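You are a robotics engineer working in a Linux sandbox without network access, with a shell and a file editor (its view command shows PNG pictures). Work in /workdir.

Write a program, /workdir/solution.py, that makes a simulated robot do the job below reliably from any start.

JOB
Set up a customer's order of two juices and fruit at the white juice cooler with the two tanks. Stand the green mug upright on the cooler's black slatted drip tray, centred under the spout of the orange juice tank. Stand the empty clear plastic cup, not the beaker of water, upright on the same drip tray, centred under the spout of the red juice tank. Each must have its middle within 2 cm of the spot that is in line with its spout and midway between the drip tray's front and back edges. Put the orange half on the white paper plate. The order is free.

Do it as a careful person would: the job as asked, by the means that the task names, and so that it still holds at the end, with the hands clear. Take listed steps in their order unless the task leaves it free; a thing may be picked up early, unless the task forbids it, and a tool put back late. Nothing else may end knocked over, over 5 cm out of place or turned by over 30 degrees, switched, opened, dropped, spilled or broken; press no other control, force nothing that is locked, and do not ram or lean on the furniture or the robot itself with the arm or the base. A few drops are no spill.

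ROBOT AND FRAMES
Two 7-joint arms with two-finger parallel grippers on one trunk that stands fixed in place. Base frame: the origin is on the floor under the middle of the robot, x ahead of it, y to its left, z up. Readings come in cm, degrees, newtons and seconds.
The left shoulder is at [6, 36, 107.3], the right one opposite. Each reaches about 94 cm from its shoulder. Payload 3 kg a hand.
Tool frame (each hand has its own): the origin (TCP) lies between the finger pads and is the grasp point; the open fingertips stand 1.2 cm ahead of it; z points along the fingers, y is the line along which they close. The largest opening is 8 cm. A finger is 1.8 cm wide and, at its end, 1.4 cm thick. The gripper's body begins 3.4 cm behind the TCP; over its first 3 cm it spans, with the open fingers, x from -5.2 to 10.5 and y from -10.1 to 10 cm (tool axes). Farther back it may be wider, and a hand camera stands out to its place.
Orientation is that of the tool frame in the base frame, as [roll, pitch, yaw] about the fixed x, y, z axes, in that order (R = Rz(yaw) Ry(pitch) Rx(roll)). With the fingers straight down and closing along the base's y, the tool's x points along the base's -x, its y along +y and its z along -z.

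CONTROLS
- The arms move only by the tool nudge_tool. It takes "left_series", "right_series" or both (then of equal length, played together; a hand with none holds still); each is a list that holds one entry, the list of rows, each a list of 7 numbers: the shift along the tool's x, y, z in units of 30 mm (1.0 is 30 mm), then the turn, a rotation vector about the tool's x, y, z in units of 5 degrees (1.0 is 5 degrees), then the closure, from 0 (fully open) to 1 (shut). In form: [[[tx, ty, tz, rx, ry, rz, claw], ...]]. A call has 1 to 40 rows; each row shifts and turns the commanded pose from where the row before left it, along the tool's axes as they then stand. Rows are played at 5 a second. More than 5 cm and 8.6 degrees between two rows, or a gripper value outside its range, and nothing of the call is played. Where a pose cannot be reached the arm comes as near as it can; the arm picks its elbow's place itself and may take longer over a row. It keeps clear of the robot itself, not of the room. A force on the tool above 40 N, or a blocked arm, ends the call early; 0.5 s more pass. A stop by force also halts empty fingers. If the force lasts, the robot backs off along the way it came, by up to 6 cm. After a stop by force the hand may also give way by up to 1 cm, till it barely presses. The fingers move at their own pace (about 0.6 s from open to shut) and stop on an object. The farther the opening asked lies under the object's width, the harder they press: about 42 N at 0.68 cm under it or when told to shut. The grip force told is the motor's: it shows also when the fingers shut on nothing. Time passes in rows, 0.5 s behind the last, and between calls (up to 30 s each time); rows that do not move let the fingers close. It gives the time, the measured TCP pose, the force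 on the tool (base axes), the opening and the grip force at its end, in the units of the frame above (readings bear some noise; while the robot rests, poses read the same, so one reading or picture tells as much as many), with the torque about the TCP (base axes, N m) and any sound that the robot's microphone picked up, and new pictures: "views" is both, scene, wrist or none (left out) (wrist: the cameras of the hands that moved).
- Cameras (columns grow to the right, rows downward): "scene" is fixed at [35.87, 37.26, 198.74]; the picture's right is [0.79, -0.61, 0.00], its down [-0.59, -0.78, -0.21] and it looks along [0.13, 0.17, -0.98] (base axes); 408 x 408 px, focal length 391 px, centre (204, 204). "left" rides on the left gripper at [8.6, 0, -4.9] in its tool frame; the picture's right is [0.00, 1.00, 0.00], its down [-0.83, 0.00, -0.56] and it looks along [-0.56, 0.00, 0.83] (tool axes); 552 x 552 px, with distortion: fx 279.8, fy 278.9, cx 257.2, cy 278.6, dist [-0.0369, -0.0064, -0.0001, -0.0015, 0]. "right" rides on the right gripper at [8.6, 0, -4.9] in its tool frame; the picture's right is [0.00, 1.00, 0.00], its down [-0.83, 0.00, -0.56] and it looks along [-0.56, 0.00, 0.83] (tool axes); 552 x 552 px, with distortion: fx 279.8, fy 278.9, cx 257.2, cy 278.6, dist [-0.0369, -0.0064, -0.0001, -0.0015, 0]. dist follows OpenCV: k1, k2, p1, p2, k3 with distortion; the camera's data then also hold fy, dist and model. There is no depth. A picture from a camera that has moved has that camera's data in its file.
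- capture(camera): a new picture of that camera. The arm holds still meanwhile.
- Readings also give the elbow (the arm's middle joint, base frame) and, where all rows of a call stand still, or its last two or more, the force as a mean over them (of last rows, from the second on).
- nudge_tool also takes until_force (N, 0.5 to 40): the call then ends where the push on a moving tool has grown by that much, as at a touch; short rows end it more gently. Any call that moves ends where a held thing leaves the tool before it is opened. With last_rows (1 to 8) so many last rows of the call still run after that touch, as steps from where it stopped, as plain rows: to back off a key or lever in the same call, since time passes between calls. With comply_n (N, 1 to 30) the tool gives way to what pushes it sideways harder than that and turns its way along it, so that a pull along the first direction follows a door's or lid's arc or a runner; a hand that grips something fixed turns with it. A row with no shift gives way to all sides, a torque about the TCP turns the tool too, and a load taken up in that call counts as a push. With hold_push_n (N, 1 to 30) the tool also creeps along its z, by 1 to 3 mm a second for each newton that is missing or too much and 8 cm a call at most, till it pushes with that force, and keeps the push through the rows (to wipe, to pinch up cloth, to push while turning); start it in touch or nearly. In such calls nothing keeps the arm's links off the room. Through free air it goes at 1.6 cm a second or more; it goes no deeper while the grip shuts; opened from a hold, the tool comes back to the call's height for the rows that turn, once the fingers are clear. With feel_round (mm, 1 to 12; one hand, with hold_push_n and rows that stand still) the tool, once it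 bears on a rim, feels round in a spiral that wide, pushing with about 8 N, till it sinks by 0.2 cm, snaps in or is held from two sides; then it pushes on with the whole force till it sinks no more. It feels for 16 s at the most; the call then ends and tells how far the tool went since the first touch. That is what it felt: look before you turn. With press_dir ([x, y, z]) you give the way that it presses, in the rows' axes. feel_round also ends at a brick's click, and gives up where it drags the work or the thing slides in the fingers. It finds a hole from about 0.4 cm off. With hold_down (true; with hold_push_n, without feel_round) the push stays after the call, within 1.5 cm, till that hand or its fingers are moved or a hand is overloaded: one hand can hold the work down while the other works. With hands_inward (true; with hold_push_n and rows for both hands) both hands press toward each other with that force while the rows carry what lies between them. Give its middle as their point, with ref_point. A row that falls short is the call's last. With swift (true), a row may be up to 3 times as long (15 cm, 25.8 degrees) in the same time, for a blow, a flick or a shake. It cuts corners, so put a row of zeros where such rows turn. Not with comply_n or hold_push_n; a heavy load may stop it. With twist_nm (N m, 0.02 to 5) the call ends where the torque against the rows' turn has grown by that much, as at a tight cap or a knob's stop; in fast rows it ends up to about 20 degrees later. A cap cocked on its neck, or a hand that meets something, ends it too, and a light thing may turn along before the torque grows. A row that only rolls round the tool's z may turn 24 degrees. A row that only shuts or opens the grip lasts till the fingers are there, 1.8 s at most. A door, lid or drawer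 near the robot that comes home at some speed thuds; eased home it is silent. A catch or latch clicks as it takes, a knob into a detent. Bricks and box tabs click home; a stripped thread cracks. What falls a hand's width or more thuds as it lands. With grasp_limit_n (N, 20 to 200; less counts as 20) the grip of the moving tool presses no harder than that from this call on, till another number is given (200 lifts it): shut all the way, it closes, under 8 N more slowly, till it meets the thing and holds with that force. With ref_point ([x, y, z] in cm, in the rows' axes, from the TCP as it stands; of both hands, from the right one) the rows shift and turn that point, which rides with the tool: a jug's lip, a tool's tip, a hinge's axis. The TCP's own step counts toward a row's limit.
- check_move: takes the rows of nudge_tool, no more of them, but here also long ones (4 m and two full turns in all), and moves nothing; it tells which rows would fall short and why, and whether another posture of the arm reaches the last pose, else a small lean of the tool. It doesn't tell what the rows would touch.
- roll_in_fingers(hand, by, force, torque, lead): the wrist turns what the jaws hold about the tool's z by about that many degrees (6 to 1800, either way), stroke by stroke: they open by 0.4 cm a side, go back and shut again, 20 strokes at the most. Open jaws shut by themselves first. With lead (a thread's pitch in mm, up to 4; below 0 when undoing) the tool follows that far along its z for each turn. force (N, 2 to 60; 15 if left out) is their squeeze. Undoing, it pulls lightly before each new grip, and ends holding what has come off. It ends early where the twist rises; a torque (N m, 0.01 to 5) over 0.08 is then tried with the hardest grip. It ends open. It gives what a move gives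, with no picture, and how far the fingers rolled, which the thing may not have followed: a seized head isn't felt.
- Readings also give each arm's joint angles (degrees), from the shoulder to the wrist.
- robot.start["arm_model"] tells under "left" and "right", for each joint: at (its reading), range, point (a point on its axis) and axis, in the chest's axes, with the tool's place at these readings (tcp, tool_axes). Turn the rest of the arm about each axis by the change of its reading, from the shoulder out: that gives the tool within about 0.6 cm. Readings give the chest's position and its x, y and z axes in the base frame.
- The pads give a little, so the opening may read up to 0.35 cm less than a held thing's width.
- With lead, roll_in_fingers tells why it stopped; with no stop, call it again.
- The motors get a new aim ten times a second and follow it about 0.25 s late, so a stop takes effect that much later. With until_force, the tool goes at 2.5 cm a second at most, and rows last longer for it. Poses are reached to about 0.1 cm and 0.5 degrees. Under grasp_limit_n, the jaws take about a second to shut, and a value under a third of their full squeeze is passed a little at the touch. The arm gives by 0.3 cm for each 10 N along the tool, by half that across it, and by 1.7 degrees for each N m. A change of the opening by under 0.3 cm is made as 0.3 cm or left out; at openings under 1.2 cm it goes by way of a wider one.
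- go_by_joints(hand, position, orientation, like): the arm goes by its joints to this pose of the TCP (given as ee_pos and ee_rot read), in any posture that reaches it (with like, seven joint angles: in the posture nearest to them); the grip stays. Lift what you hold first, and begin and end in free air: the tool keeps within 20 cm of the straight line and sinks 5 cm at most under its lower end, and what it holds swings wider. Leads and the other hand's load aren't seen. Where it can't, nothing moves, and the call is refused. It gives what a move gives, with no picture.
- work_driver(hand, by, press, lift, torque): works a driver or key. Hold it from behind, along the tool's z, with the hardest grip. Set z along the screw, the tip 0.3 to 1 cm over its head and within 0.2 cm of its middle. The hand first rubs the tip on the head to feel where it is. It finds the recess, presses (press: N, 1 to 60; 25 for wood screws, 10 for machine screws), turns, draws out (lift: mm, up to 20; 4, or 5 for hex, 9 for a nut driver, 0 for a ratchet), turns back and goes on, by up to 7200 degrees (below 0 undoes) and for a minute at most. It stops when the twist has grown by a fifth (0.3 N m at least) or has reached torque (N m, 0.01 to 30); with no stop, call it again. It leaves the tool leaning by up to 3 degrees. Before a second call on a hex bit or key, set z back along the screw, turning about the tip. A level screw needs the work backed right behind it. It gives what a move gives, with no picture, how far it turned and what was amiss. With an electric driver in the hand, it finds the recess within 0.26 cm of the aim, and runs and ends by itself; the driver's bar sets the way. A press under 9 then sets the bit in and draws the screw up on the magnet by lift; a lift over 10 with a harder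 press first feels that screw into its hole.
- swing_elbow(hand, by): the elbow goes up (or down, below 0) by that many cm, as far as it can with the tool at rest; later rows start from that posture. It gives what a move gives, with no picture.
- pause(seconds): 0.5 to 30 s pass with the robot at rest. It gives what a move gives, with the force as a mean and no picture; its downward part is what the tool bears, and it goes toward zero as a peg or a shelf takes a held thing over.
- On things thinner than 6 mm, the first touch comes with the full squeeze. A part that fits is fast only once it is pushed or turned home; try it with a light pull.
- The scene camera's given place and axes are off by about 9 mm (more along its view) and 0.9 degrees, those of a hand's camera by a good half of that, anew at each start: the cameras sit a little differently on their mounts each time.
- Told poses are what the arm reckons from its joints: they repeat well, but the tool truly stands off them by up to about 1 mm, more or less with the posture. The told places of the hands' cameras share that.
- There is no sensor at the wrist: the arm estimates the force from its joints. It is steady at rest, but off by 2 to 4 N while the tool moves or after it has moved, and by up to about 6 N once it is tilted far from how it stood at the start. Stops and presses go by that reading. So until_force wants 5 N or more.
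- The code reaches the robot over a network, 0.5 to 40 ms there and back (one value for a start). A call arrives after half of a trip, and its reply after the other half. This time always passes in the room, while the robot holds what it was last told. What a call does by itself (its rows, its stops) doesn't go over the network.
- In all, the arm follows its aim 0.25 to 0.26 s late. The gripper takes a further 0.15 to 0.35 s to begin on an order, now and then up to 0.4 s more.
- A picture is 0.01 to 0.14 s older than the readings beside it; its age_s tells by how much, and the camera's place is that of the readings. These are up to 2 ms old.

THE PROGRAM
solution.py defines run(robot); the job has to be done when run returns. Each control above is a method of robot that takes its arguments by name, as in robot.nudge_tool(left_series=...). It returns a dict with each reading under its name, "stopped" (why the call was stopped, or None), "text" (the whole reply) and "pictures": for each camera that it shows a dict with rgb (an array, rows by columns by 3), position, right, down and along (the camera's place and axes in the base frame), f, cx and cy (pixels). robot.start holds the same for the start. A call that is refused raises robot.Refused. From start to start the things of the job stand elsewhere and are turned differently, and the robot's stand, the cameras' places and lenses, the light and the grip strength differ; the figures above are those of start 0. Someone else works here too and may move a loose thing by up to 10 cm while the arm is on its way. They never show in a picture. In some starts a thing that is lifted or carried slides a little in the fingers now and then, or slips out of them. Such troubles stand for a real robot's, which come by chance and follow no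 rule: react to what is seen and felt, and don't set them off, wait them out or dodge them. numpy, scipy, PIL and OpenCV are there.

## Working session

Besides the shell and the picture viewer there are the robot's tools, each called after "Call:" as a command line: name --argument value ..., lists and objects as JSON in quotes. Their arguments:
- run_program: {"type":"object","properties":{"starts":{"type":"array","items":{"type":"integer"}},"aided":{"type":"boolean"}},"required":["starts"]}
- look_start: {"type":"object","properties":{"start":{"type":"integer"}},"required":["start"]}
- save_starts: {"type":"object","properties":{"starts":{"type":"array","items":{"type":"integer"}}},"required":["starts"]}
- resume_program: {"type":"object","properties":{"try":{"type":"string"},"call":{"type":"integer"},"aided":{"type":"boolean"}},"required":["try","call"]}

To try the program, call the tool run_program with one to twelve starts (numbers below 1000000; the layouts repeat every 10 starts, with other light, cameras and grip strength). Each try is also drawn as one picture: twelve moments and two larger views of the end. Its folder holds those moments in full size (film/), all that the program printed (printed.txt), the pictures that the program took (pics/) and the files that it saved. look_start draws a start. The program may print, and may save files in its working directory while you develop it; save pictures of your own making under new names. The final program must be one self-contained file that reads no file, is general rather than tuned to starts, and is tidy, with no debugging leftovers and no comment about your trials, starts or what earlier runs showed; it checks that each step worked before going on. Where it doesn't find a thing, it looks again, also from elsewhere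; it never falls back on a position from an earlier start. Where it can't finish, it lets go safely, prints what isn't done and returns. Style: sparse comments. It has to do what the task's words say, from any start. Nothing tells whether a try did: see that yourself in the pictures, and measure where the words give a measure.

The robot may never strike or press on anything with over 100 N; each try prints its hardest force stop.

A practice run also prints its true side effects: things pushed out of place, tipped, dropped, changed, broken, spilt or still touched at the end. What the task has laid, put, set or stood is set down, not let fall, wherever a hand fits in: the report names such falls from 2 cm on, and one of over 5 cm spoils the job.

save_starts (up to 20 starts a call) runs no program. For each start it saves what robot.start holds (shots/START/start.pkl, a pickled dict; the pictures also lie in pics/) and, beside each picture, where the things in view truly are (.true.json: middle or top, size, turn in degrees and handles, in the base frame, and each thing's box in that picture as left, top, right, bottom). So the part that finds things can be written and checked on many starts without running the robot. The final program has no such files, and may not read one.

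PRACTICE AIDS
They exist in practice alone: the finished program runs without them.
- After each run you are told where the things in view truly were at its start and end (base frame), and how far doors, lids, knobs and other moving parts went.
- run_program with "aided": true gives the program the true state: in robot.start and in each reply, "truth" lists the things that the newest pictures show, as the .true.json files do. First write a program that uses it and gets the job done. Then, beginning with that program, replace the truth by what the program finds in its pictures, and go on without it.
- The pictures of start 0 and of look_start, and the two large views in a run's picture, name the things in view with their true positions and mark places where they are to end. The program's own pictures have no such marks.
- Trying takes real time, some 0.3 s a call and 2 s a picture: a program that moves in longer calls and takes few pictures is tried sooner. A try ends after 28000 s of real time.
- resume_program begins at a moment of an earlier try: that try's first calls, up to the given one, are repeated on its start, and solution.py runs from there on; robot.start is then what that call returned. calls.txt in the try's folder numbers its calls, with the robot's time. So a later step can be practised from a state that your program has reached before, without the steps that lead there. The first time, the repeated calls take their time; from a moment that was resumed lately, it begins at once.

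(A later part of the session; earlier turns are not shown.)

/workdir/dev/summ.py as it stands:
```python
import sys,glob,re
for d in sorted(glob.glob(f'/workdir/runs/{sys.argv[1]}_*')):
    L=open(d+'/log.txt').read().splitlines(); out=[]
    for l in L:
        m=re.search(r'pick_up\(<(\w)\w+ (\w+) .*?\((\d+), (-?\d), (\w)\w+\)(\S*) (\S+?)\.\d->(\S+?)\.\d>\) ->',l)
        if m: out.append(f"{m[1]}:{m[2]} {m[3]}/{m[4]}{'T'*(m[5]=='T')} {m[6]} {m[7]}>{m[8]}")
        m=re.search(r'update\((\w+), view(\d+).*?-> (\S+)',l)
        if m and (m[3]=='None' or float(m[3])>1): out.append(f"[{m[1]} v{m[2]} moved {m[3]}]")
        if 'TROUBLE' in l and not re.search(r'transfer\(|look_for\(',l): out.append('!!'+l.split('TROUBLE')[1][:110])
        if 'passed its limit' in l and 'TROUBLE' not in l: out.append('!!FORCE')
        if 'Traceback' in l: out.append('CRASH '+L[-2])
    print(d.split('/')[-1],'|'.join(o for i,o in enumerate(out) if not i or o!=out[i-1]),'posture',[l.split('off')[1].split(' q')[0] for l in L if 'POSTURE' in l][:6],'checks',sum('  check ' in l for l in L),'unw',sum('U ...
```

Call:
run_program --starts '[100,101,102,103,104,105,106,107,108,109]'

```text
start 100: the program ran to its end; ended at 167 s after 90 calls; force stops 0; side effects: none; picture: runs/017_start100/film.png
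truly, at the start (base frame, cm): mug middle [53.8, 70.5, 84.7], turned -45.0 degrees; left juice cooler drip tray top [62.6, 45.6, 84.2], turned -45.0 degrees; clear drink cup middle [52.2, 55.2, 84.8], turned 37.0 degrees; right juice cooler drip tray top [76.7, 31.5, 84.2], turned -45.0 degrees; orange half middle [40.9, 103.0, 81.7], turned -91.0 degrees; paper plate middle [25.7, 87.3, 80.9], turned -85.0 degrees; right juice cooler paddle middle [79.6, 34.3, 103.6], turned to -0.0 degrees (shut 0.0, open 22.0); left juice cooler paddle middle [65.4, 48.5, 103.6], turned to -0.0 degrees (shut 0.0, open 22.0)
truly, at the end (base frame, cm): mug middle [63.2, 45.7, 88.9], turned -28.0 degrees; left juice cooler drip tray top [62.6, 45.6, 84.2], turned -45.0 degrees; clear drink cup middle [76.7, 30.9, 89.0], turned 47.0 degrees; right juice cooler drip tray top [76.7, 31.5, 84.2], turned -45.0 degrees; paper plate middle [25.7, 87.3, 80.9], turned -85.0 degrees; left juice cooler paddle middle [65.4, 48.5, 103.6], turned to -0.0 degrees (shut 0.0, open 22.0)
truly, parts that move: right juice cooler paddle turns from 0 (shut) to 22 (open) degrees: -0 at the start, -0 to -0 on the way, -0 at the end; left juice cooler paddle turns from 0 (shut) to 22 (open) degrees: -0 at the start, -0 to -0 on the way, -0 at the end; kettle lid turns from 0 (shut) to 82 (open) degrees: -0 at the start, -0 to -0 on the way, -0 at the end; kettle switch turns from 0 (shut) to 14 (open) degrees: 0 at the start, 0 to 0 on the way, 0 at the end; bun steamer power switch turns from -24 (shut) to 24 (open) degrees: -24 at the start, -24 to -24 on the way, -24 at the end; bun steamer door turns from 0 (shut) to 110 (open) degrees: 0 at the start, 0 to 0 on the way, 0 at the end
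Done: the cup is under the red juice's spout.
Done: the mug is under the orange juice's spout.
Done: the orange is on the plate.

start 101: the program ran to its end; ended at 211 s after 109 calls; force stops 0; side effects: none; picture: runs/017_start101/film.png
truly, at the start (base frame, cm): mug middle [57.0, 23.4, 84.7], turned -90.0 degrees; left juice cooler drip tray top [61.5, -22.0, 84.2], turned -90.0 degrees; clear drink cup middle [59.1, -0.7, 84.8], turned -81.0 degrees; right juice cooler drip tray top [61.5, -42.0, 84.2], turned -90.0 degrees; orange half middle [91.9, 34.5, 81.7], turned -134.0 degrees; paper plate middle [79.9, 15.7, 80.9], turned -12.0 degrees; left juice cooler paddle middle [65.5, -22.0, 103.6], turned to -0.0 degrees (shut 0.0, open 22.0); right juice cooler paddle middle [65.5, -42.0, 103.6], turned to -0.0 degrees (shut 0.0, open 22.0)
truly, at the end (base frame, cm): mug middle [62.2, -22.6, 88.9], turned -91.0 degrees; left juice cooler drip tray top [61.5, -22.0, 84.2], turned -90.0 degrees; clear drink cup middle [61.6, -42.1, 89.0], turned -112.0 degrees; right juice cooler drip tray top [61.5, -42.0, 84.2], turned -90.0 degrees; orange half middle [79.9, 15.4, 82.1], turned -134.0 degrees; paper plate middle [79.9, 15.7, 80.9], turned -12.0 degrees; right juice cooler paddle middle [65.5, -42.0, 103.6], turned to -0.0 degrees (shut 0.0, open 22.0)
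truly, parts that move: left juice cooler paddle turns from 0 (shut) to 22 (open) degrees: -0 at the start, -0 to -0 on the way, -0 at the end; right juice cooler paddle turns from 0 (shut) to 22 (open) degrees: -0 at the start, -0 to -0 on the way, -0 at the end; kettle switch turns from 0 (shut) to 14 (open) degrees: 0 at the start, 0 to 0 on the way, 0 at the end; kettle lid turns from 0 (shut) to 82 (open) degrees: -0 at the start, -0 to -0 on the way, -0 at the end; bun steamer power switch turns from -24 (shut) to 24 (open) degrees: -24 at the start, -24 to -24 on the way, -24 at the end; bun steamer door turns from 0 (shut) to 110 (open) degrees: 0 at the start, 0 to 0 on the way, 0 at the end
Done: the cup is under the red juice's spout.
Done: the mug is under the orange juice's spout.
Done: the orange is on the plate.

start 102: the program ran to its end; ended at 170 s after 87 calls; force stops 0; side effects: none; picture: runs/017_start102/film.png
truly, at the start (base frame, cm): mug middle [49.1, 71.9, 84.7], turned -45.0 degrees; left juice cooler drip tray top [62.6, 45.6, 84.2], turned -45.0 degrees; clear drink cup middle [49.5, 52.2, 84.8], turned 43.0 degrees; right juice cooler drip tray top [76.7, 31.5, 84.2], turned -45.0 degrees; orange half middle [42.3, 103.5, 81.7], turned 167.0 degrees; paper plate middle [18.5, 94.9, 80.9], turned 88.0 degrees; left juice cooler paddle middle [65.4, 48.5, 103.6], turned to -0.0 degrees (shut 0.0, open 22.0); right juice cooler paddle middle [79.6, 34.3, 103.6], turned to -0.0 degrees (shut 0.0, open 22.0); teaspoon middle [65.8, 77.1, 80.7], turned -135.0 degrees
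truly, at the end (base frame, cm): mug middle [63.2, 45.7, 88.9], turned -27.0 degrees; left juice cooler drip tray top [62.6, 45.6, 84.2], turned -45.0 degrees; clear drink cup middle [77.0, 31.4, 89.0], turned 45.0 degrees; right juice cooler drip tray top [76.7, 31.5, 84.2], turned -45.0 degrees; orange half middle [18.6, 95.0, 82.1], turned 166.0 degrees; paper plate middle [18.5, 94.9, 80.9], turned 88.0 degrees; left juice cooler paddle middle [65.4, 48.5, 103.6], turned to -0.0 degrees (shut 0.0, open 22.0)
truly, parts that move: left juice cooler paddle turns from 0 (shut) to 22 (open) degrees: -0 at the start, -0 to -0 on the way, -0 at the end; right juice cooler paddle turns from 0 (shut) to 22 (open) degrees: -0 at the start, -0 to -0 on the way, -0 at the end; kettle lid turns from 0 (shut) to 82 (open) degrees: -0 at the start, -0 to -0 on the way, -0 at the end; kettle switch turns from 0 (shut) to 14 (open) degrees: 0 at the start, 0 to 0 on the way, 0 at the end; bun steamer power switch turns from -24 (shut) to 24 (open) degrees: -24 at the start, -24 to -24 on the way, -24 at the end; bun steamer door turns from 0 (shut) to 110 (open) degrees: 0 at the start, 0 to 0 on the way, 0 at the end
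Done: the cup is under the red juice's spout.
Done: the mug is under the orange juice's spout.
Done: the orange is on the plate.

start 103: the program ran to its end; ended at 204 s after 101 calls; force stops 0; side effects: none; picture: runs/017_start103/film.png
truly, at the start (base frame, cm): mug middle [83.6, 3.3, 84.7], turned -90.0 degrees; left juice cooler drip tray top [71.5, -17.0, 84.2], turned -90.0 degrees; clear drink cup middle [68.0, 12.1, 84.8], turned 11.0 degrees; right juice cooler drip tray top [71.5, -37.0, 84.2], turned -90.0 degrees; orange half middle [90.2, 16.2, 81.7], turned -12.0 degrees; paper plate middle [75.4, 43.8, 80.9], turned 73.0 degrees; left juice cooler paddle middle [75.6, -17.0, 103.6], turned to -0.0 degrees (shut 0.0, open 22.0); right juice cooler paddle middle [75.6, -37.0, 103.6], turned to -0.0 degrees (shut 0.0, open 22.0)
truly, at the end (base frame, cm): mug middle [72.3, -17.6, 88.9], turned -69.0 degrees; left juice cooler drip tray top [71.5, -17.0, 84.2], turned -90.0 degrees; clear drink cup middle [71.8, -37.1, 89.0], turned 10.0 degrees; right juice cooler drip tray top [71.5, -37.0, 84.2], turned -90.0 degrees; orange half middle [76.0, 43.9, 82.1], turned -12.0 degrees; paper plate middle [75.4, 43.8, 80.9], turned 73.0 degrees
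truly, parts that move: left juice cooler paddle turns from 0 (shut) to 22 (open) degrees: -0 at the start, -0 to -0 on the way, -0 at the end; right juice cooler paddle turns from 0 (shut) to 22 (open) degrees: -0 at the start, -0 to -0 on the way, -0 at the end; kettle switch turns from 0 (shut) to 14 (open) degrees: 0 at the start, 0 to 0 on the way, 0 at the end; kettle lid turns from 0 (shut) to 82 (open) degrees: -0 at the start, -0 to -0 on the way, -0 at the end; bun steamer power switch turns from -24 (shut) to 24 (open) degrees: -24 at the start, -24 to -24 on the way, -24 at the end; bun steamer door turns from 0 (shut) to 110 (open) degrees: 0 at the start, 0 to 0 on the way, 0 at the end
Done: the cup is under the red juice's spout.
Done: the mug is under the orange juice's spout.
Done: the orange is on the plate.

start 104: the program ran to its end; ended at 250 s after 136 calls; force stops 0; side effects: none; picture: runs/017_start104/film.png
truly, at the start (base frame, cm): mug middle [67.5, -11.2, 84.7], turned -90.0 degrees; left juice cooler drip tray top [56.5, -27.0, 84.2], turned -90.0 degrees; clear drink cup middle [55.7, -10.6, 84.8], turned 88.0 degrees; right juice cooler drip tray top [56.5, -47.0, 84.2], turned -90.0 degrees; orange half middle [89.1, 18.7, 81.7], turned -17.0 degrees; paper plate middle [60.5, 14.3, 80.9], turned 173.0 degrees; left juice cooler paddle middle [60.6, -27.0, 103.6], turned to -0.0 degrees (shut 0.0, open 22.0); right juice cooler paddle middle [60.6, -47.0, 103.6], turned to -0.0 degrees (shut 0.0, open 22.0); kettle lid middle [97.1, 3.5, 101.5], turned to -0.0 degrees (shut 0.0, open 82.0); kettle switch middle [87.3, -1.7, 83.8], turned to 0.0 degrees (shut 0.0, open 14.0); teaspoon middle [81.0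, -7.0, 80.7], turned -180.0 degrees; kettle middle [97.0, 0.7, 91.4], turned -90.0 degrees; kettle base middle [97.0, 3.8, 81.1], turned -90.0 degrees; water beaker middle [100.0, 32.0, 86.0], turned -90.0 degrees
truly, at the end (base frame, cm): mug middle [57.0, -27.5, 88.9], turned -71.0 degrees; left juice cooler drip tray top [56.5, -27.0, 84.2], turned -90.0 degrees; clear drink cup middle [56.8, -47.1, 89.0], turned 102.0 degrees; right juice cooler drip tray top [56.5, -47.0, 84.2], turned -90.0 degrees; orange half middle [60.9, 13.9, 82.1], turned -19.0 degrees; paper plate middle [60.5, 14.3, 80.9], turned 173.0 degrees; right juice cooler paddle middle [60.6, -47.0, 103.6], turned to -0.0 degrees (shut 0.0, open 22.0); sponge middle [58.0, 65.0, 81.6]
truly, parts that move: left juice cooler paddle turns from 0 (shut) to 22 (open) degrees: -0 at the start, -0 to -0 on the way, -0 at the end; right juice cooler paddle turns from 0 (shut) to 22 (open) degrees: -0 at the start, -0 to -0 on the way, -0 at the end; kettle lid turns from 0 (shut) to 82 (open) degrees: -0 at the start, -0 to -0 on the way, -0 at the end; kettle switch turns from 0 (shut) to 14 (open) degrees: 0 at the start, 0 to 0 on the way, 0 at the end; bun steamer door turns from 0 (shut) to 110 (open) degrees: 0 at the start, 0 to 0 on the way, 0 at the end; bun steamer power switch turns from -24 (shut) to 24 (open) degrees: -24 at the start, -24 to -24 on the way, -24 at the end
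Looking again: the mug slipped out of the fingers.
Done: the cup is under the red juice's spout.
Done: the mug is under the orange juice's spout.
Done: the orange is on the plate.

start 105: the program ran to its end; ended at 196 s after 101 calls; force stops 0; side effects: none; picture: runs/017_start105/film.png
truly, at the start (base frame, cm): mug middle [59.8, 13.0, 84.7], turned -90.0 degrees; left juice cooler drip tray top [56.5, -17.0, 84.2], turned -90.0 degrees; clear drink cup middle [55.4, -2.0, 84.8], turned -103.0 degrees; right juice cooler drip tray top [56.5, -37.0, 84.2], turned -90.0 degrees; orange half middle [94.7, 28.6, 81.7], turned 113.0 degrees; paper plate middle [64.3, 47.7, 80.9], turned 129.0 degrees; left juice cooler paddle middle [60.5, -17.0, 103.6], turned to -0.0 degrees (shut 0.0, open 22.0); right juice cooler paddle middle [60.5, -37.0, 103.6], turned to -0.0 degrees (shut 0.0, open 22.0); teaspoon middle [81.0, 3.0, 80.7], turned -180.0 degrees
truly, at the end (base frame, cm): mug middle [56.8, -17.6, 88.9], turned -74.0 degrees; left juice cooler drip tray top [56.5, -17.0, 84.2], turned -90.0 degrees; clear drink cup middle [56.7, -37.3, 89.0], turned -103.0 degrees; right juice cooler drip tray top [56.5, -37.0, 84.2], turned -90.0 degrees; orange half middle [63.6, 47.9, 82.1], turned 114.0 degrees; paper plate middle [64.4, 47.6, 80.9], turned 129.0 degrees; right juice cooler paddle middle [60.5, -37.0, 103.6], turned to -0.0 degrees (shut 0.0, open 22.0)
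truly, parts that move: left juice cooler paddle turns from 0 (shut) to 22 (open) degrees: -0 at the start, -0 to -0 on the way, -0 at the end; right juice cooler paddle turns from 0 (shut) to 22 (open) degrees: -0 at the start, -0 to -0 on the way, -0 at the end; kettle switch turns from 0 (shut) to 14 (open) degrees: 0 at the start, 0 to 0 on the way, 0 at the end; kettle lid turns from 0 (shut) to 82 (open) degrees: -0 at the start, -0 to -0 on the way, -0 at the end; bun steamer power switch turns from -24 (shut) to 24 (open) degrees: -24 at the start, -24 to -24 on the way, -24 at the end; bun steamer door turns from 0 (shut) to 110 (open) degrees: 0 at the start, 0 to 0 on the way, 0 at the end
Done: the cup is under the red juice's spout.
Done: the mug is under the orange juice's spout.
Done: the orange is on the plate.

start 106: the program ran to its end; ended at 196 s after 104 calls; force stops 0; side effects: none; picture: runs/017_start106/film.png
truly, at the start (base frame, cm): mug middle [67.9, 17.1, 84.7], turned -90.0 degrees; left juice cooler drip tray top [56.5, -17.0, 84.2], turned -90.0 degrees; clear drink cup middle [64.8, 1.2, 84.8], turned -176.0 degrees; right juice cooler drip tray top [56.5, -37.0, 84.2], turned -90.0 degrees; orange half middle [83.4, 29.0, 81.7], turned -15.0 degrees; paper plate middle [60.9, 39.5, 80.9], turned 104.0 degrees; left juice cooler paddle middle [60.5, -17.0, 103.6], turned to -0.0 degrees (shut 0.0, open 22.0); right juice cooler paddle middle [60.5, -37.0, 103.6], turned to -0.0 degrees (shut 0.0, open 22.0); teaspoon middle [81.0, 3.0, 80.7], turned -180.0 degrees
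truly, at the end (base frame, cm): mug middle [57.3, -17.3, 88.9], turned -72.0 degrees; left juice cooler drip tray top [56.5, -17.0, 84.2], turned -90.0 degrees; clear drink cup middle [57.0, -37.3, 89.0], turned -150.0 degrees; right juice cooler drip tray top [56.5, -37.0, 84.2], turned -90.0 degrees; orange half middle [60.8, 39.5, 82.1], turned -15.0 degrees; paper plate middle [60.9, 39.5, 80.9], turned 104.0 degrees; right juice cooler paddle middle [60.5, -37.0, 103.6], turned to -0.0 degrees (shut 0.0, open 22.0)
truly, parts that move: left juice cooler paddle turns from 0 (shut) to 22 (open) degrees: -0 at the start, -0 to -0 on the way, -0 at the end; right juice cooler paddle turns from 0 (shut) to 22 (open) degrees: -0 at the start, -0 to -0 on the way, -0 at the end; kettle switch turns from 0 (shut) to 14 (open) degrees: 0 at the start, 0 to 0 on the way, 0 at the end; kettle lid turns from 0 (shut) to 82 (open) degrees: -0 at the start, -0 to -0 on the way, -0 at the end; bun steamer power switch turns from -24 (shut) to 24 (open) degrees: -24 at the start, -24 to -24 on the way, -24 at the end; bun steamer door turns from 0 (shut) to 110 (open) degrees: 0 at the start, 0 to 0 on the way, 0 at the end
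Done: the cup is under the red juice's spout.
Done: the mug is under the orange juice's spout.
Done: the orange is on the plate.

start 107: the program ran to its end; ended at 211 s after 116 calls; force stops 0; side effects: none; picture: runs/017_start107/film.png
truly, at the start (base frame, cm): mug middle [42.1, 6.4, 84.7], turned -90.0 degrees; left juice cooler drip tray top [46.5, -27.0, 84.2], turned -90.0 degrees; clear drink cup middle [45.8, -11.7, 84.8], turned 173.0 degrees; right juice cooler drip tray top [46.5, -47.0, 84.2], turned -90.0 degrees; orange half middle [73.3, 24.0, 81.7], turned 27.0 degrees; paper plate middle [57.7, 41.7, 80.9], turned 98.0 degrees; left juice cooler paddle middle [50.6, -27.0, 103.6], turned to -0.0 degrees (shut 0.0, open 22.0); right juice cooler paddle middle [50.6, -47.0, 103.6], turned to -0.0 degrees (shut 0.0, open 22.0); teaspoon middle [71.0, -7.0, 80.7], turned -180.0 degrees; kettle switch middle [77.3, -1.7, 83.8], turned to 0.0 degrees (shut 0.0, open 14.0); kettle lid middle [87.1, 3.5, 101.5], turned to -0.0 degrees (shut 0.0, open 82.0); kettle middle [87.0, 0.7, 91.4], turned -90.0 degrees
truly, at the end (base frame, cm): mug middle [46.7, -27.1, 88.9], turned -73.0 degrees; left juice cooler drip tray top [46.5, -27.0, 84.2], turned -90.0 degrees; clear drink cup middle [47.1, -47.1, 89.0], turned 167.0 degrees; right juice cooler drip tray top [46.5, -47.0, 84.2], turned -90.0 degrees; orange half middle [57.7, 42.1, 82.1], turned 27.0 degrees; paper plate middle [57.7, 41.7, 80.9], turned 98.0 degrees; right juice cooler paddle middle [50.6, -47.0, 103.6], turned to -0.0 degrees (shut 0.0, open 22.0); sponge middle [48.0, 65.0, 81.6]; bun steamer door middle [69.9, 69.3, 94.9], turned to 0.0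 degrees (shut 0.0, open 110.0)
truly, parts that move: left juice cooler paddle turns from 0 (shut) to 22 (open) degrees: -0 at the start, -0 to -0 on the way, -0 at the end; right juice cooler paddle turns from 0 (shut) to 22 (open) degrees: -0 at the start, -0 to -0 on the way, -0 at the end; kettle switch turns from 0 (shut) to 14 (open) degrees: 0 at the start, 0 to 0 on the way, 0 at the end; kettle lid turns from 0 (shut) to 82 (open) degrees: -0 at the start, -0 to -0 on the way, -0 at the end; bun steamer door turns from 0 (shut) to 110 (open) degrees: 0 at the start, 0 to 0 on the way, 0 at the end; bun steamer power switch turns from -24 (shut) to 24 (open) degrees: -24 at the start, -24 to -24 on the way, -24 at the end
Done: the cup is under the red juice's spout.
Done: the mug is under the orange juice's spout.
Done: the orange is on the plate.

start 108: the program ran to its end; ended at 193 s after 101 calls; force stops 0; side effects: none; picture: runs/017_start108/film.png
truly, at the start (base frame, cm): mug middle [83.7, 14.3, 84.7], turned -90.0 degrees; left juice cooler drip tray top [71.5, -12.0, 84.2], turned -90.0 degrees; clear drink cup middle [73.4, 14.9, 84.8], turned -84.0 degrees; right juice cooler drip tray top [71.5, -32.0, 84.2], turned -90.0 degrees; orange half middle [70.1, 31.4, 81.7], turned 32.0 degrees; paper plate middle [76.1, 51.9, 80.9], turned -48.0 degrees; left juice cooler paddle middle [75.5, -12.0, 103.6], turned to -0.0 degrees (shut 0.0, open 22.0); right juice cooler paddle middle [75.5, -32.0, 103.6], turned to -0.0 degrees (shut 0.0, open 22.0)
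truly, at the end (base frame, cm): mug middle [71.9, -12.3, 88.9], turned -74.0 degrees; left juice cooler drip tray top [71.5, -12.0, 84.2], turned -90.0 degrees; clear drink cup middle [71.9, -32.0, 89.0], turned -99.0 degrees; right juice cooler drip tray top [71.5, -32.0, 84.2], turned -90.0 degrees; orange half middle [76.4, 52.0, 82.1], turned 32.0 degrees; paper plate middle [76.1, 51.9, 80.9], turned -48.0 degrees
truly, parts that move: left juice cooler paddle turns from 0 (shut) to 22 (open) degrees: -0 at the start, -0 to -0 on the way, -0 at the end; right juice cooler paddle turns from 0 (shut) to 22 (open) degrees: -0 at the start, -0 to -0 on the way, -0 at the end; kettle switch turns from 0 (shut) to 14 (open) degrees: 0 at the start, 0 to 0 on the way, 0 at the end; kettle lid turns from 0 (shut) to 82 (open) degrees: -0 at the start, -0 to -0 on the way, -0 at the end; bun steamer power switch turns from -24 (shut) to 24 (open) degrees: -24 at the start, -24 to -24 on the way, -24 at the end; bun steamer door turns from 0 (shut) to 110 (open) degrees: 0 at the start, 0 to 0 on the way, 0 at the end
Done: the cup is under the red juice's spout.
Done: the mug is under the orange juice's spout.
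Done: the orange is on the plate.

start 109: the program ran to its end; ended at 190 s after 96 calls; force stops 0; side effects: none; picture: runs/017_start109/film.png
truly, at the start (base frame, cm): mug middle [68.8, 29.1, 84.7], turned -90.0 degrees; left juice cooler drip tray top [66.5, -12.0, 84.2], turned -90.0 degrees; clear drink cup middle [68.7, 3.1, 84.8], turned 11.0 degrees; right juice cooler drip tray top [66.5, -32.0, 84.2], turned -90.0 degrees; orange half middle [90.5, 45.5, 81.7], turned -124.0 degrees; paper plate middle [75.1, 48.6, 80.9], turned -88.0 degrees; left juice cooler paddle middle [70.5, -12.0, 103.6], turned to -0.0 degrees (shut 0.0, open 22.0)
truly, at the end (base frame, cm): mug middle [67.1, -12.3, 88.9], turned -72.0 degrees; left juice cooler drip tray top [66.5, -12.0, 84.2], turned -90.0 degrees; clear drink cup middle [66.9, -32.1, 89.0], turned 55.0 degrees; right juice cooler drip tray top [66.5, -32.0, 84.2], turned -90.0 degrees; orange half middle [75.1, 48.6, 82.1], turned -154.0 degrees; paper plate middle [75.1, 48.6, 80.9], turned -88.0 degrees
truly, parts that move: left juice cooler paddle turns from 0 (shut) to 22 (open) degrees: -0 at the start, -0 to -0 on the way, -0 at the end; right juice cooler paddle turns from 0 (shut) to 22 (open) degrees: -0 at the start, -0 to -0 on the way, -0 at the end; kettle lid turns from 0 (shut) to 82 (open) degrees: -0 at the start, -0 to -0 on the way, -0 at the end; kettle switch turns from 0 (shut) to 14 (open) degrees: 0 at the start, 0 to 0 on the way, 0 at the end; bun steamer power switch turns from -24 (shut) to 24 (open) degrees: -24 at the start, -24 to -24 on the way, -24 at the end; bun steamer door turns from 0 (shut) to 110 (open) degrees: 0 at the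 start, 0 to 0 on the way, 0 at the end
Done: the cup is under the red juice's spout.
Done: the mug is under the orange juice's spout.
Done: the orange is on the plate.
```

```bash
cd /workdir && python3 dev/summ.py 017 && grep -B7 -A9 "carry.*slipped" runs/017_start104/log.txt | cut -c1-210; ls runs/017_start100 runs/017_start100/film
```

```text
017_start100 l:cup 30/1  0>15|l:mug 30/1  15>30|l:orange 0/0  0>0 posture [] checks 0 unw 2 swing 0 noroom 0 [167/431] END cup 0.22 mug 1.47 orange 0.54
017_start101 r:cup 30/1  45>15|r:mug 30/1  30>30|l:orange 38/0T  0>0 posture [] checks 0 unw 4 swing 0 noroom 0 [211/532] END cup 0.48 mug 1.09 orange 0.66
017_start102 l:cup 30/1  15>15|l:mug 30/1  15>30|l:orange 0/0  0>0 posture [] checks 0 unw 1 swing 0 noroom 0 [170/443] END cup 0.11 mug 1.18 orange 0.81
017_start103 r:cup 30/1  15>15|l:mug 30/1  0>15|l:orange 25/0T  -15>-15 posture [' 89 gap 21.3', ' 16 gap 9.9'] checks 0 unw 5 swing 0 noroom 0 [204/484] END cup 0.15 mug 1.07 orange 0.47
017_start104 r:cup 30/1  0>15|l:mug 38/-1  -75>-45|!! the mug slipped out of the fingers|[mug v13 moved 2.76]|r:mug 30/1  0>15|l:orange 25/0T  -30>-30|[orange v22 moved 1.14] posture [' 19 gap 6.2', ' 3 gap 1.4', ' 0 gap 1.4'] checks 0 unw 4 swing 0 noroom 0 [250/627] END cup 0.18 mug 1.20 orange 1.23
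017_start105 r:cup 30/1  15>15|l:mug 30/1  15>30|l:orange 46/0T s1.3 -22>-22 posture [] checks 0 unw 2 swing 0 noroom 0 [196/504] END cup 0.21 mug 1.27 orange 1.00
017_start106 r:cup 38/-1  -60>-30|l:mug 30/1  15>30|l:orange 18/0  0>0 posture [] checks 0 unw 4 swing 1 noroom 0 [196/502] END cup 0.18 mug 1.18 orange 0.63
017_start107 r:cup 38/-1  -30>-30|l:mug 30/1  15>30|l:orange 0/0  0>0 posture [' 71 gap 22.8', ' 118 gap 13.5'] checks 10 unw 8 swing 0 noroom 0 [211/533] END cup 0.43 mug 1.25 orange 0.81
017_start108 r:cup 30/-1  0>-15|l:mug 30/1  15>30|l:orange 0/0  0>0 posture [] checks 0 unw 5 swing 0 noroom 0 [193/473] END cup 0.10 mug 0.99 orange 1.01
017_start109 r:cup 30/1  -30>15|l:mug 30/1  15>30|l:orange 25/0T  30>0 posture [] checks 0 unw 4 swing 0 noroom 0 [190/486] END cup 0.02 mug 1.29 orange 0.66
[117/316]       left 3 rows -> [ 7.5 27.  90.1] w 0.64 F [-2.0, -0.2, -3.0]  
[118/341]       left 13 rows -> [-3.6 26.5 90.6] w 0.36 F [-2.1, 0.4, 0.0]  
[126/346]       left 10 rows -> [-3.4 22.8 93.2] w 0.0 F [-1.7, -0.3, -0.2] stopped in row 4 (left hand): the held thing left the tool; the commanded pose is now the measured one 
[127/350]       left 2 rows -> [-3.4 22.8 95.2] w 0.0 F [-1.4, 0.7, -0.6]  
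[129/354]       left 3 rows -> [-3.4 22.8 95.2] w 3.6 F [-1.3, 0.6, -0.6]  
[130/359]       left 5 rows -> [-3.4 22.8 99.7] w 3.6 F [-1.1, -1.2, -0.1]  
[132/359]     let_go(<left mug [10.9 27.8 80. ] h -85.0 (38, -1, False) -75.0->-45.0>) -> None
[132/359]   carry(<left mug [10.9 27.8 80. ] h -85.0 (38, -1, False) -75.0->-45.0>, [26]) TROUBLE the mug slipped out of the fingers
[132/359] transfer(mug) TROUBLE the mug slipped out of the fingers
[132/367]       left 10 rows -> [ -6.5  24.8 103.2] w 3.6 F [-1.5, -0.6, -0.3]  
[135/368]   look([-0.5 24.8 83. ], 0, (10, 25, 0), 28) -> view13
[135/368]   update(mug, view13) -> 2.76 now [-0.33 27.53 80.  ] h -90.0 miss 17.94
[135/368] look_for(mug) -> None
[135/380]       left 10 rows -> [-14.7  61.2 109.9] w 3.6 F [-0.9, -0.1, -0.4]  
[139/387]       left 10 rows -> [-23.2  97.7 116.7] w 3.6 F [-1.2, -0.4, -0.6]  
[142/390]       left 2 rows -> [-24.9 105.  118.1] w 3.6 F [-1.0, 0.0, -0.6]  
[143/399]       UNWIND left [33.7, -63.7, -52.6, 124.8, -46.3, 101.3, 12.1] -> [-46.8, -26.9, -3.4, 129.8, -1.8, 77.1, -29.5] 
runs/017_start100:
calls.txt
film
film.png
log.txt
pics
printed.txt
room.pkl
shots.pkl
solution.py

runs/017_start100/film:
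00_0s.png
01_13s.png
02_24s.png
03_44s.png
04_57s.png
05_73s.png
06_93s.png
07_104s.png
08_117s.png
09_134s.png
10_151s.png
11_167s.png
```

View /workdir/runs/017_start100/film.png

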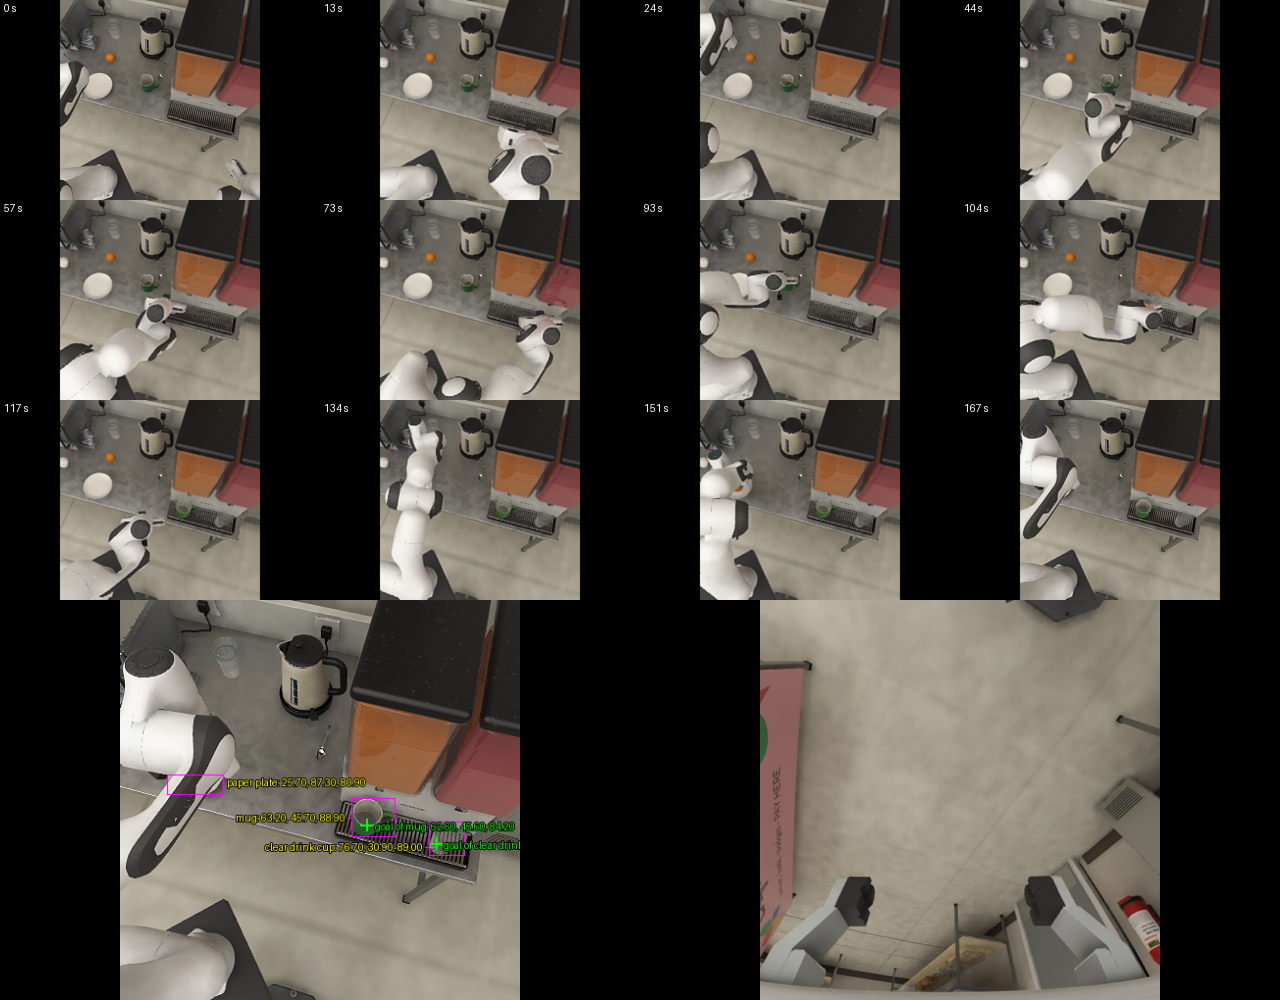

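```bash
cd /workdir; ls; ls runs | tail -12; ls runs/017_start100 runs/017_start100/pics | tail -40; cat build.sh; wc -l src/*.py
```

```text
build.sh
dev
pics
runs
shots
solution.py
src
src_v1
src_v2
src_v3
start0
016_start72
016_start73
017_start100
017_start101
017_start102
017_start103
017_start104
017_start105
017_start106
017_start107
017_start108
017_start109
000_left.json
000_left.png
000_right.json
000_right.png
000_scene.json
000_scene.png
010_left.json
010_left.png
014_left.json
014_left.png
019_left.json
019_left.png
024_left.json
024_left.png
027_left.json
027_left.png
034_left.json
034_left.png
036_left.json
036_left.png
050_left.json
050_left.png
057_left.json
057_left.png
060_left.json
060_left.png
075_left.json
075_left.png
083_left.json
083_left.png
086_left.json
086_left.png
094_left.json
094_left.png
100_left.json
100_left.png
103_left.json
103_left.png
107_left.json
107_left.png
#!/bin/sh
cd /workdir && cat src/a_head.py src/b_eyes.py src/c_room.py src/d_job.py > solution.py
[ "$1" = dev ] && cat src/z_dev.py >> solution.py
python3 -c "import ast;ast.parse(open('/workdir/solution.py').read())" && wc -l solution.py
  184 src/a_head.py
  388 src/b_eyes.py
  389 src/c_room.py
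  487 src/d_job.py
   58 src/z_aid.py
   98 src/z_dev.py
   23 src/z_ik.py
   19 src/z_res.py
 1646 total
```

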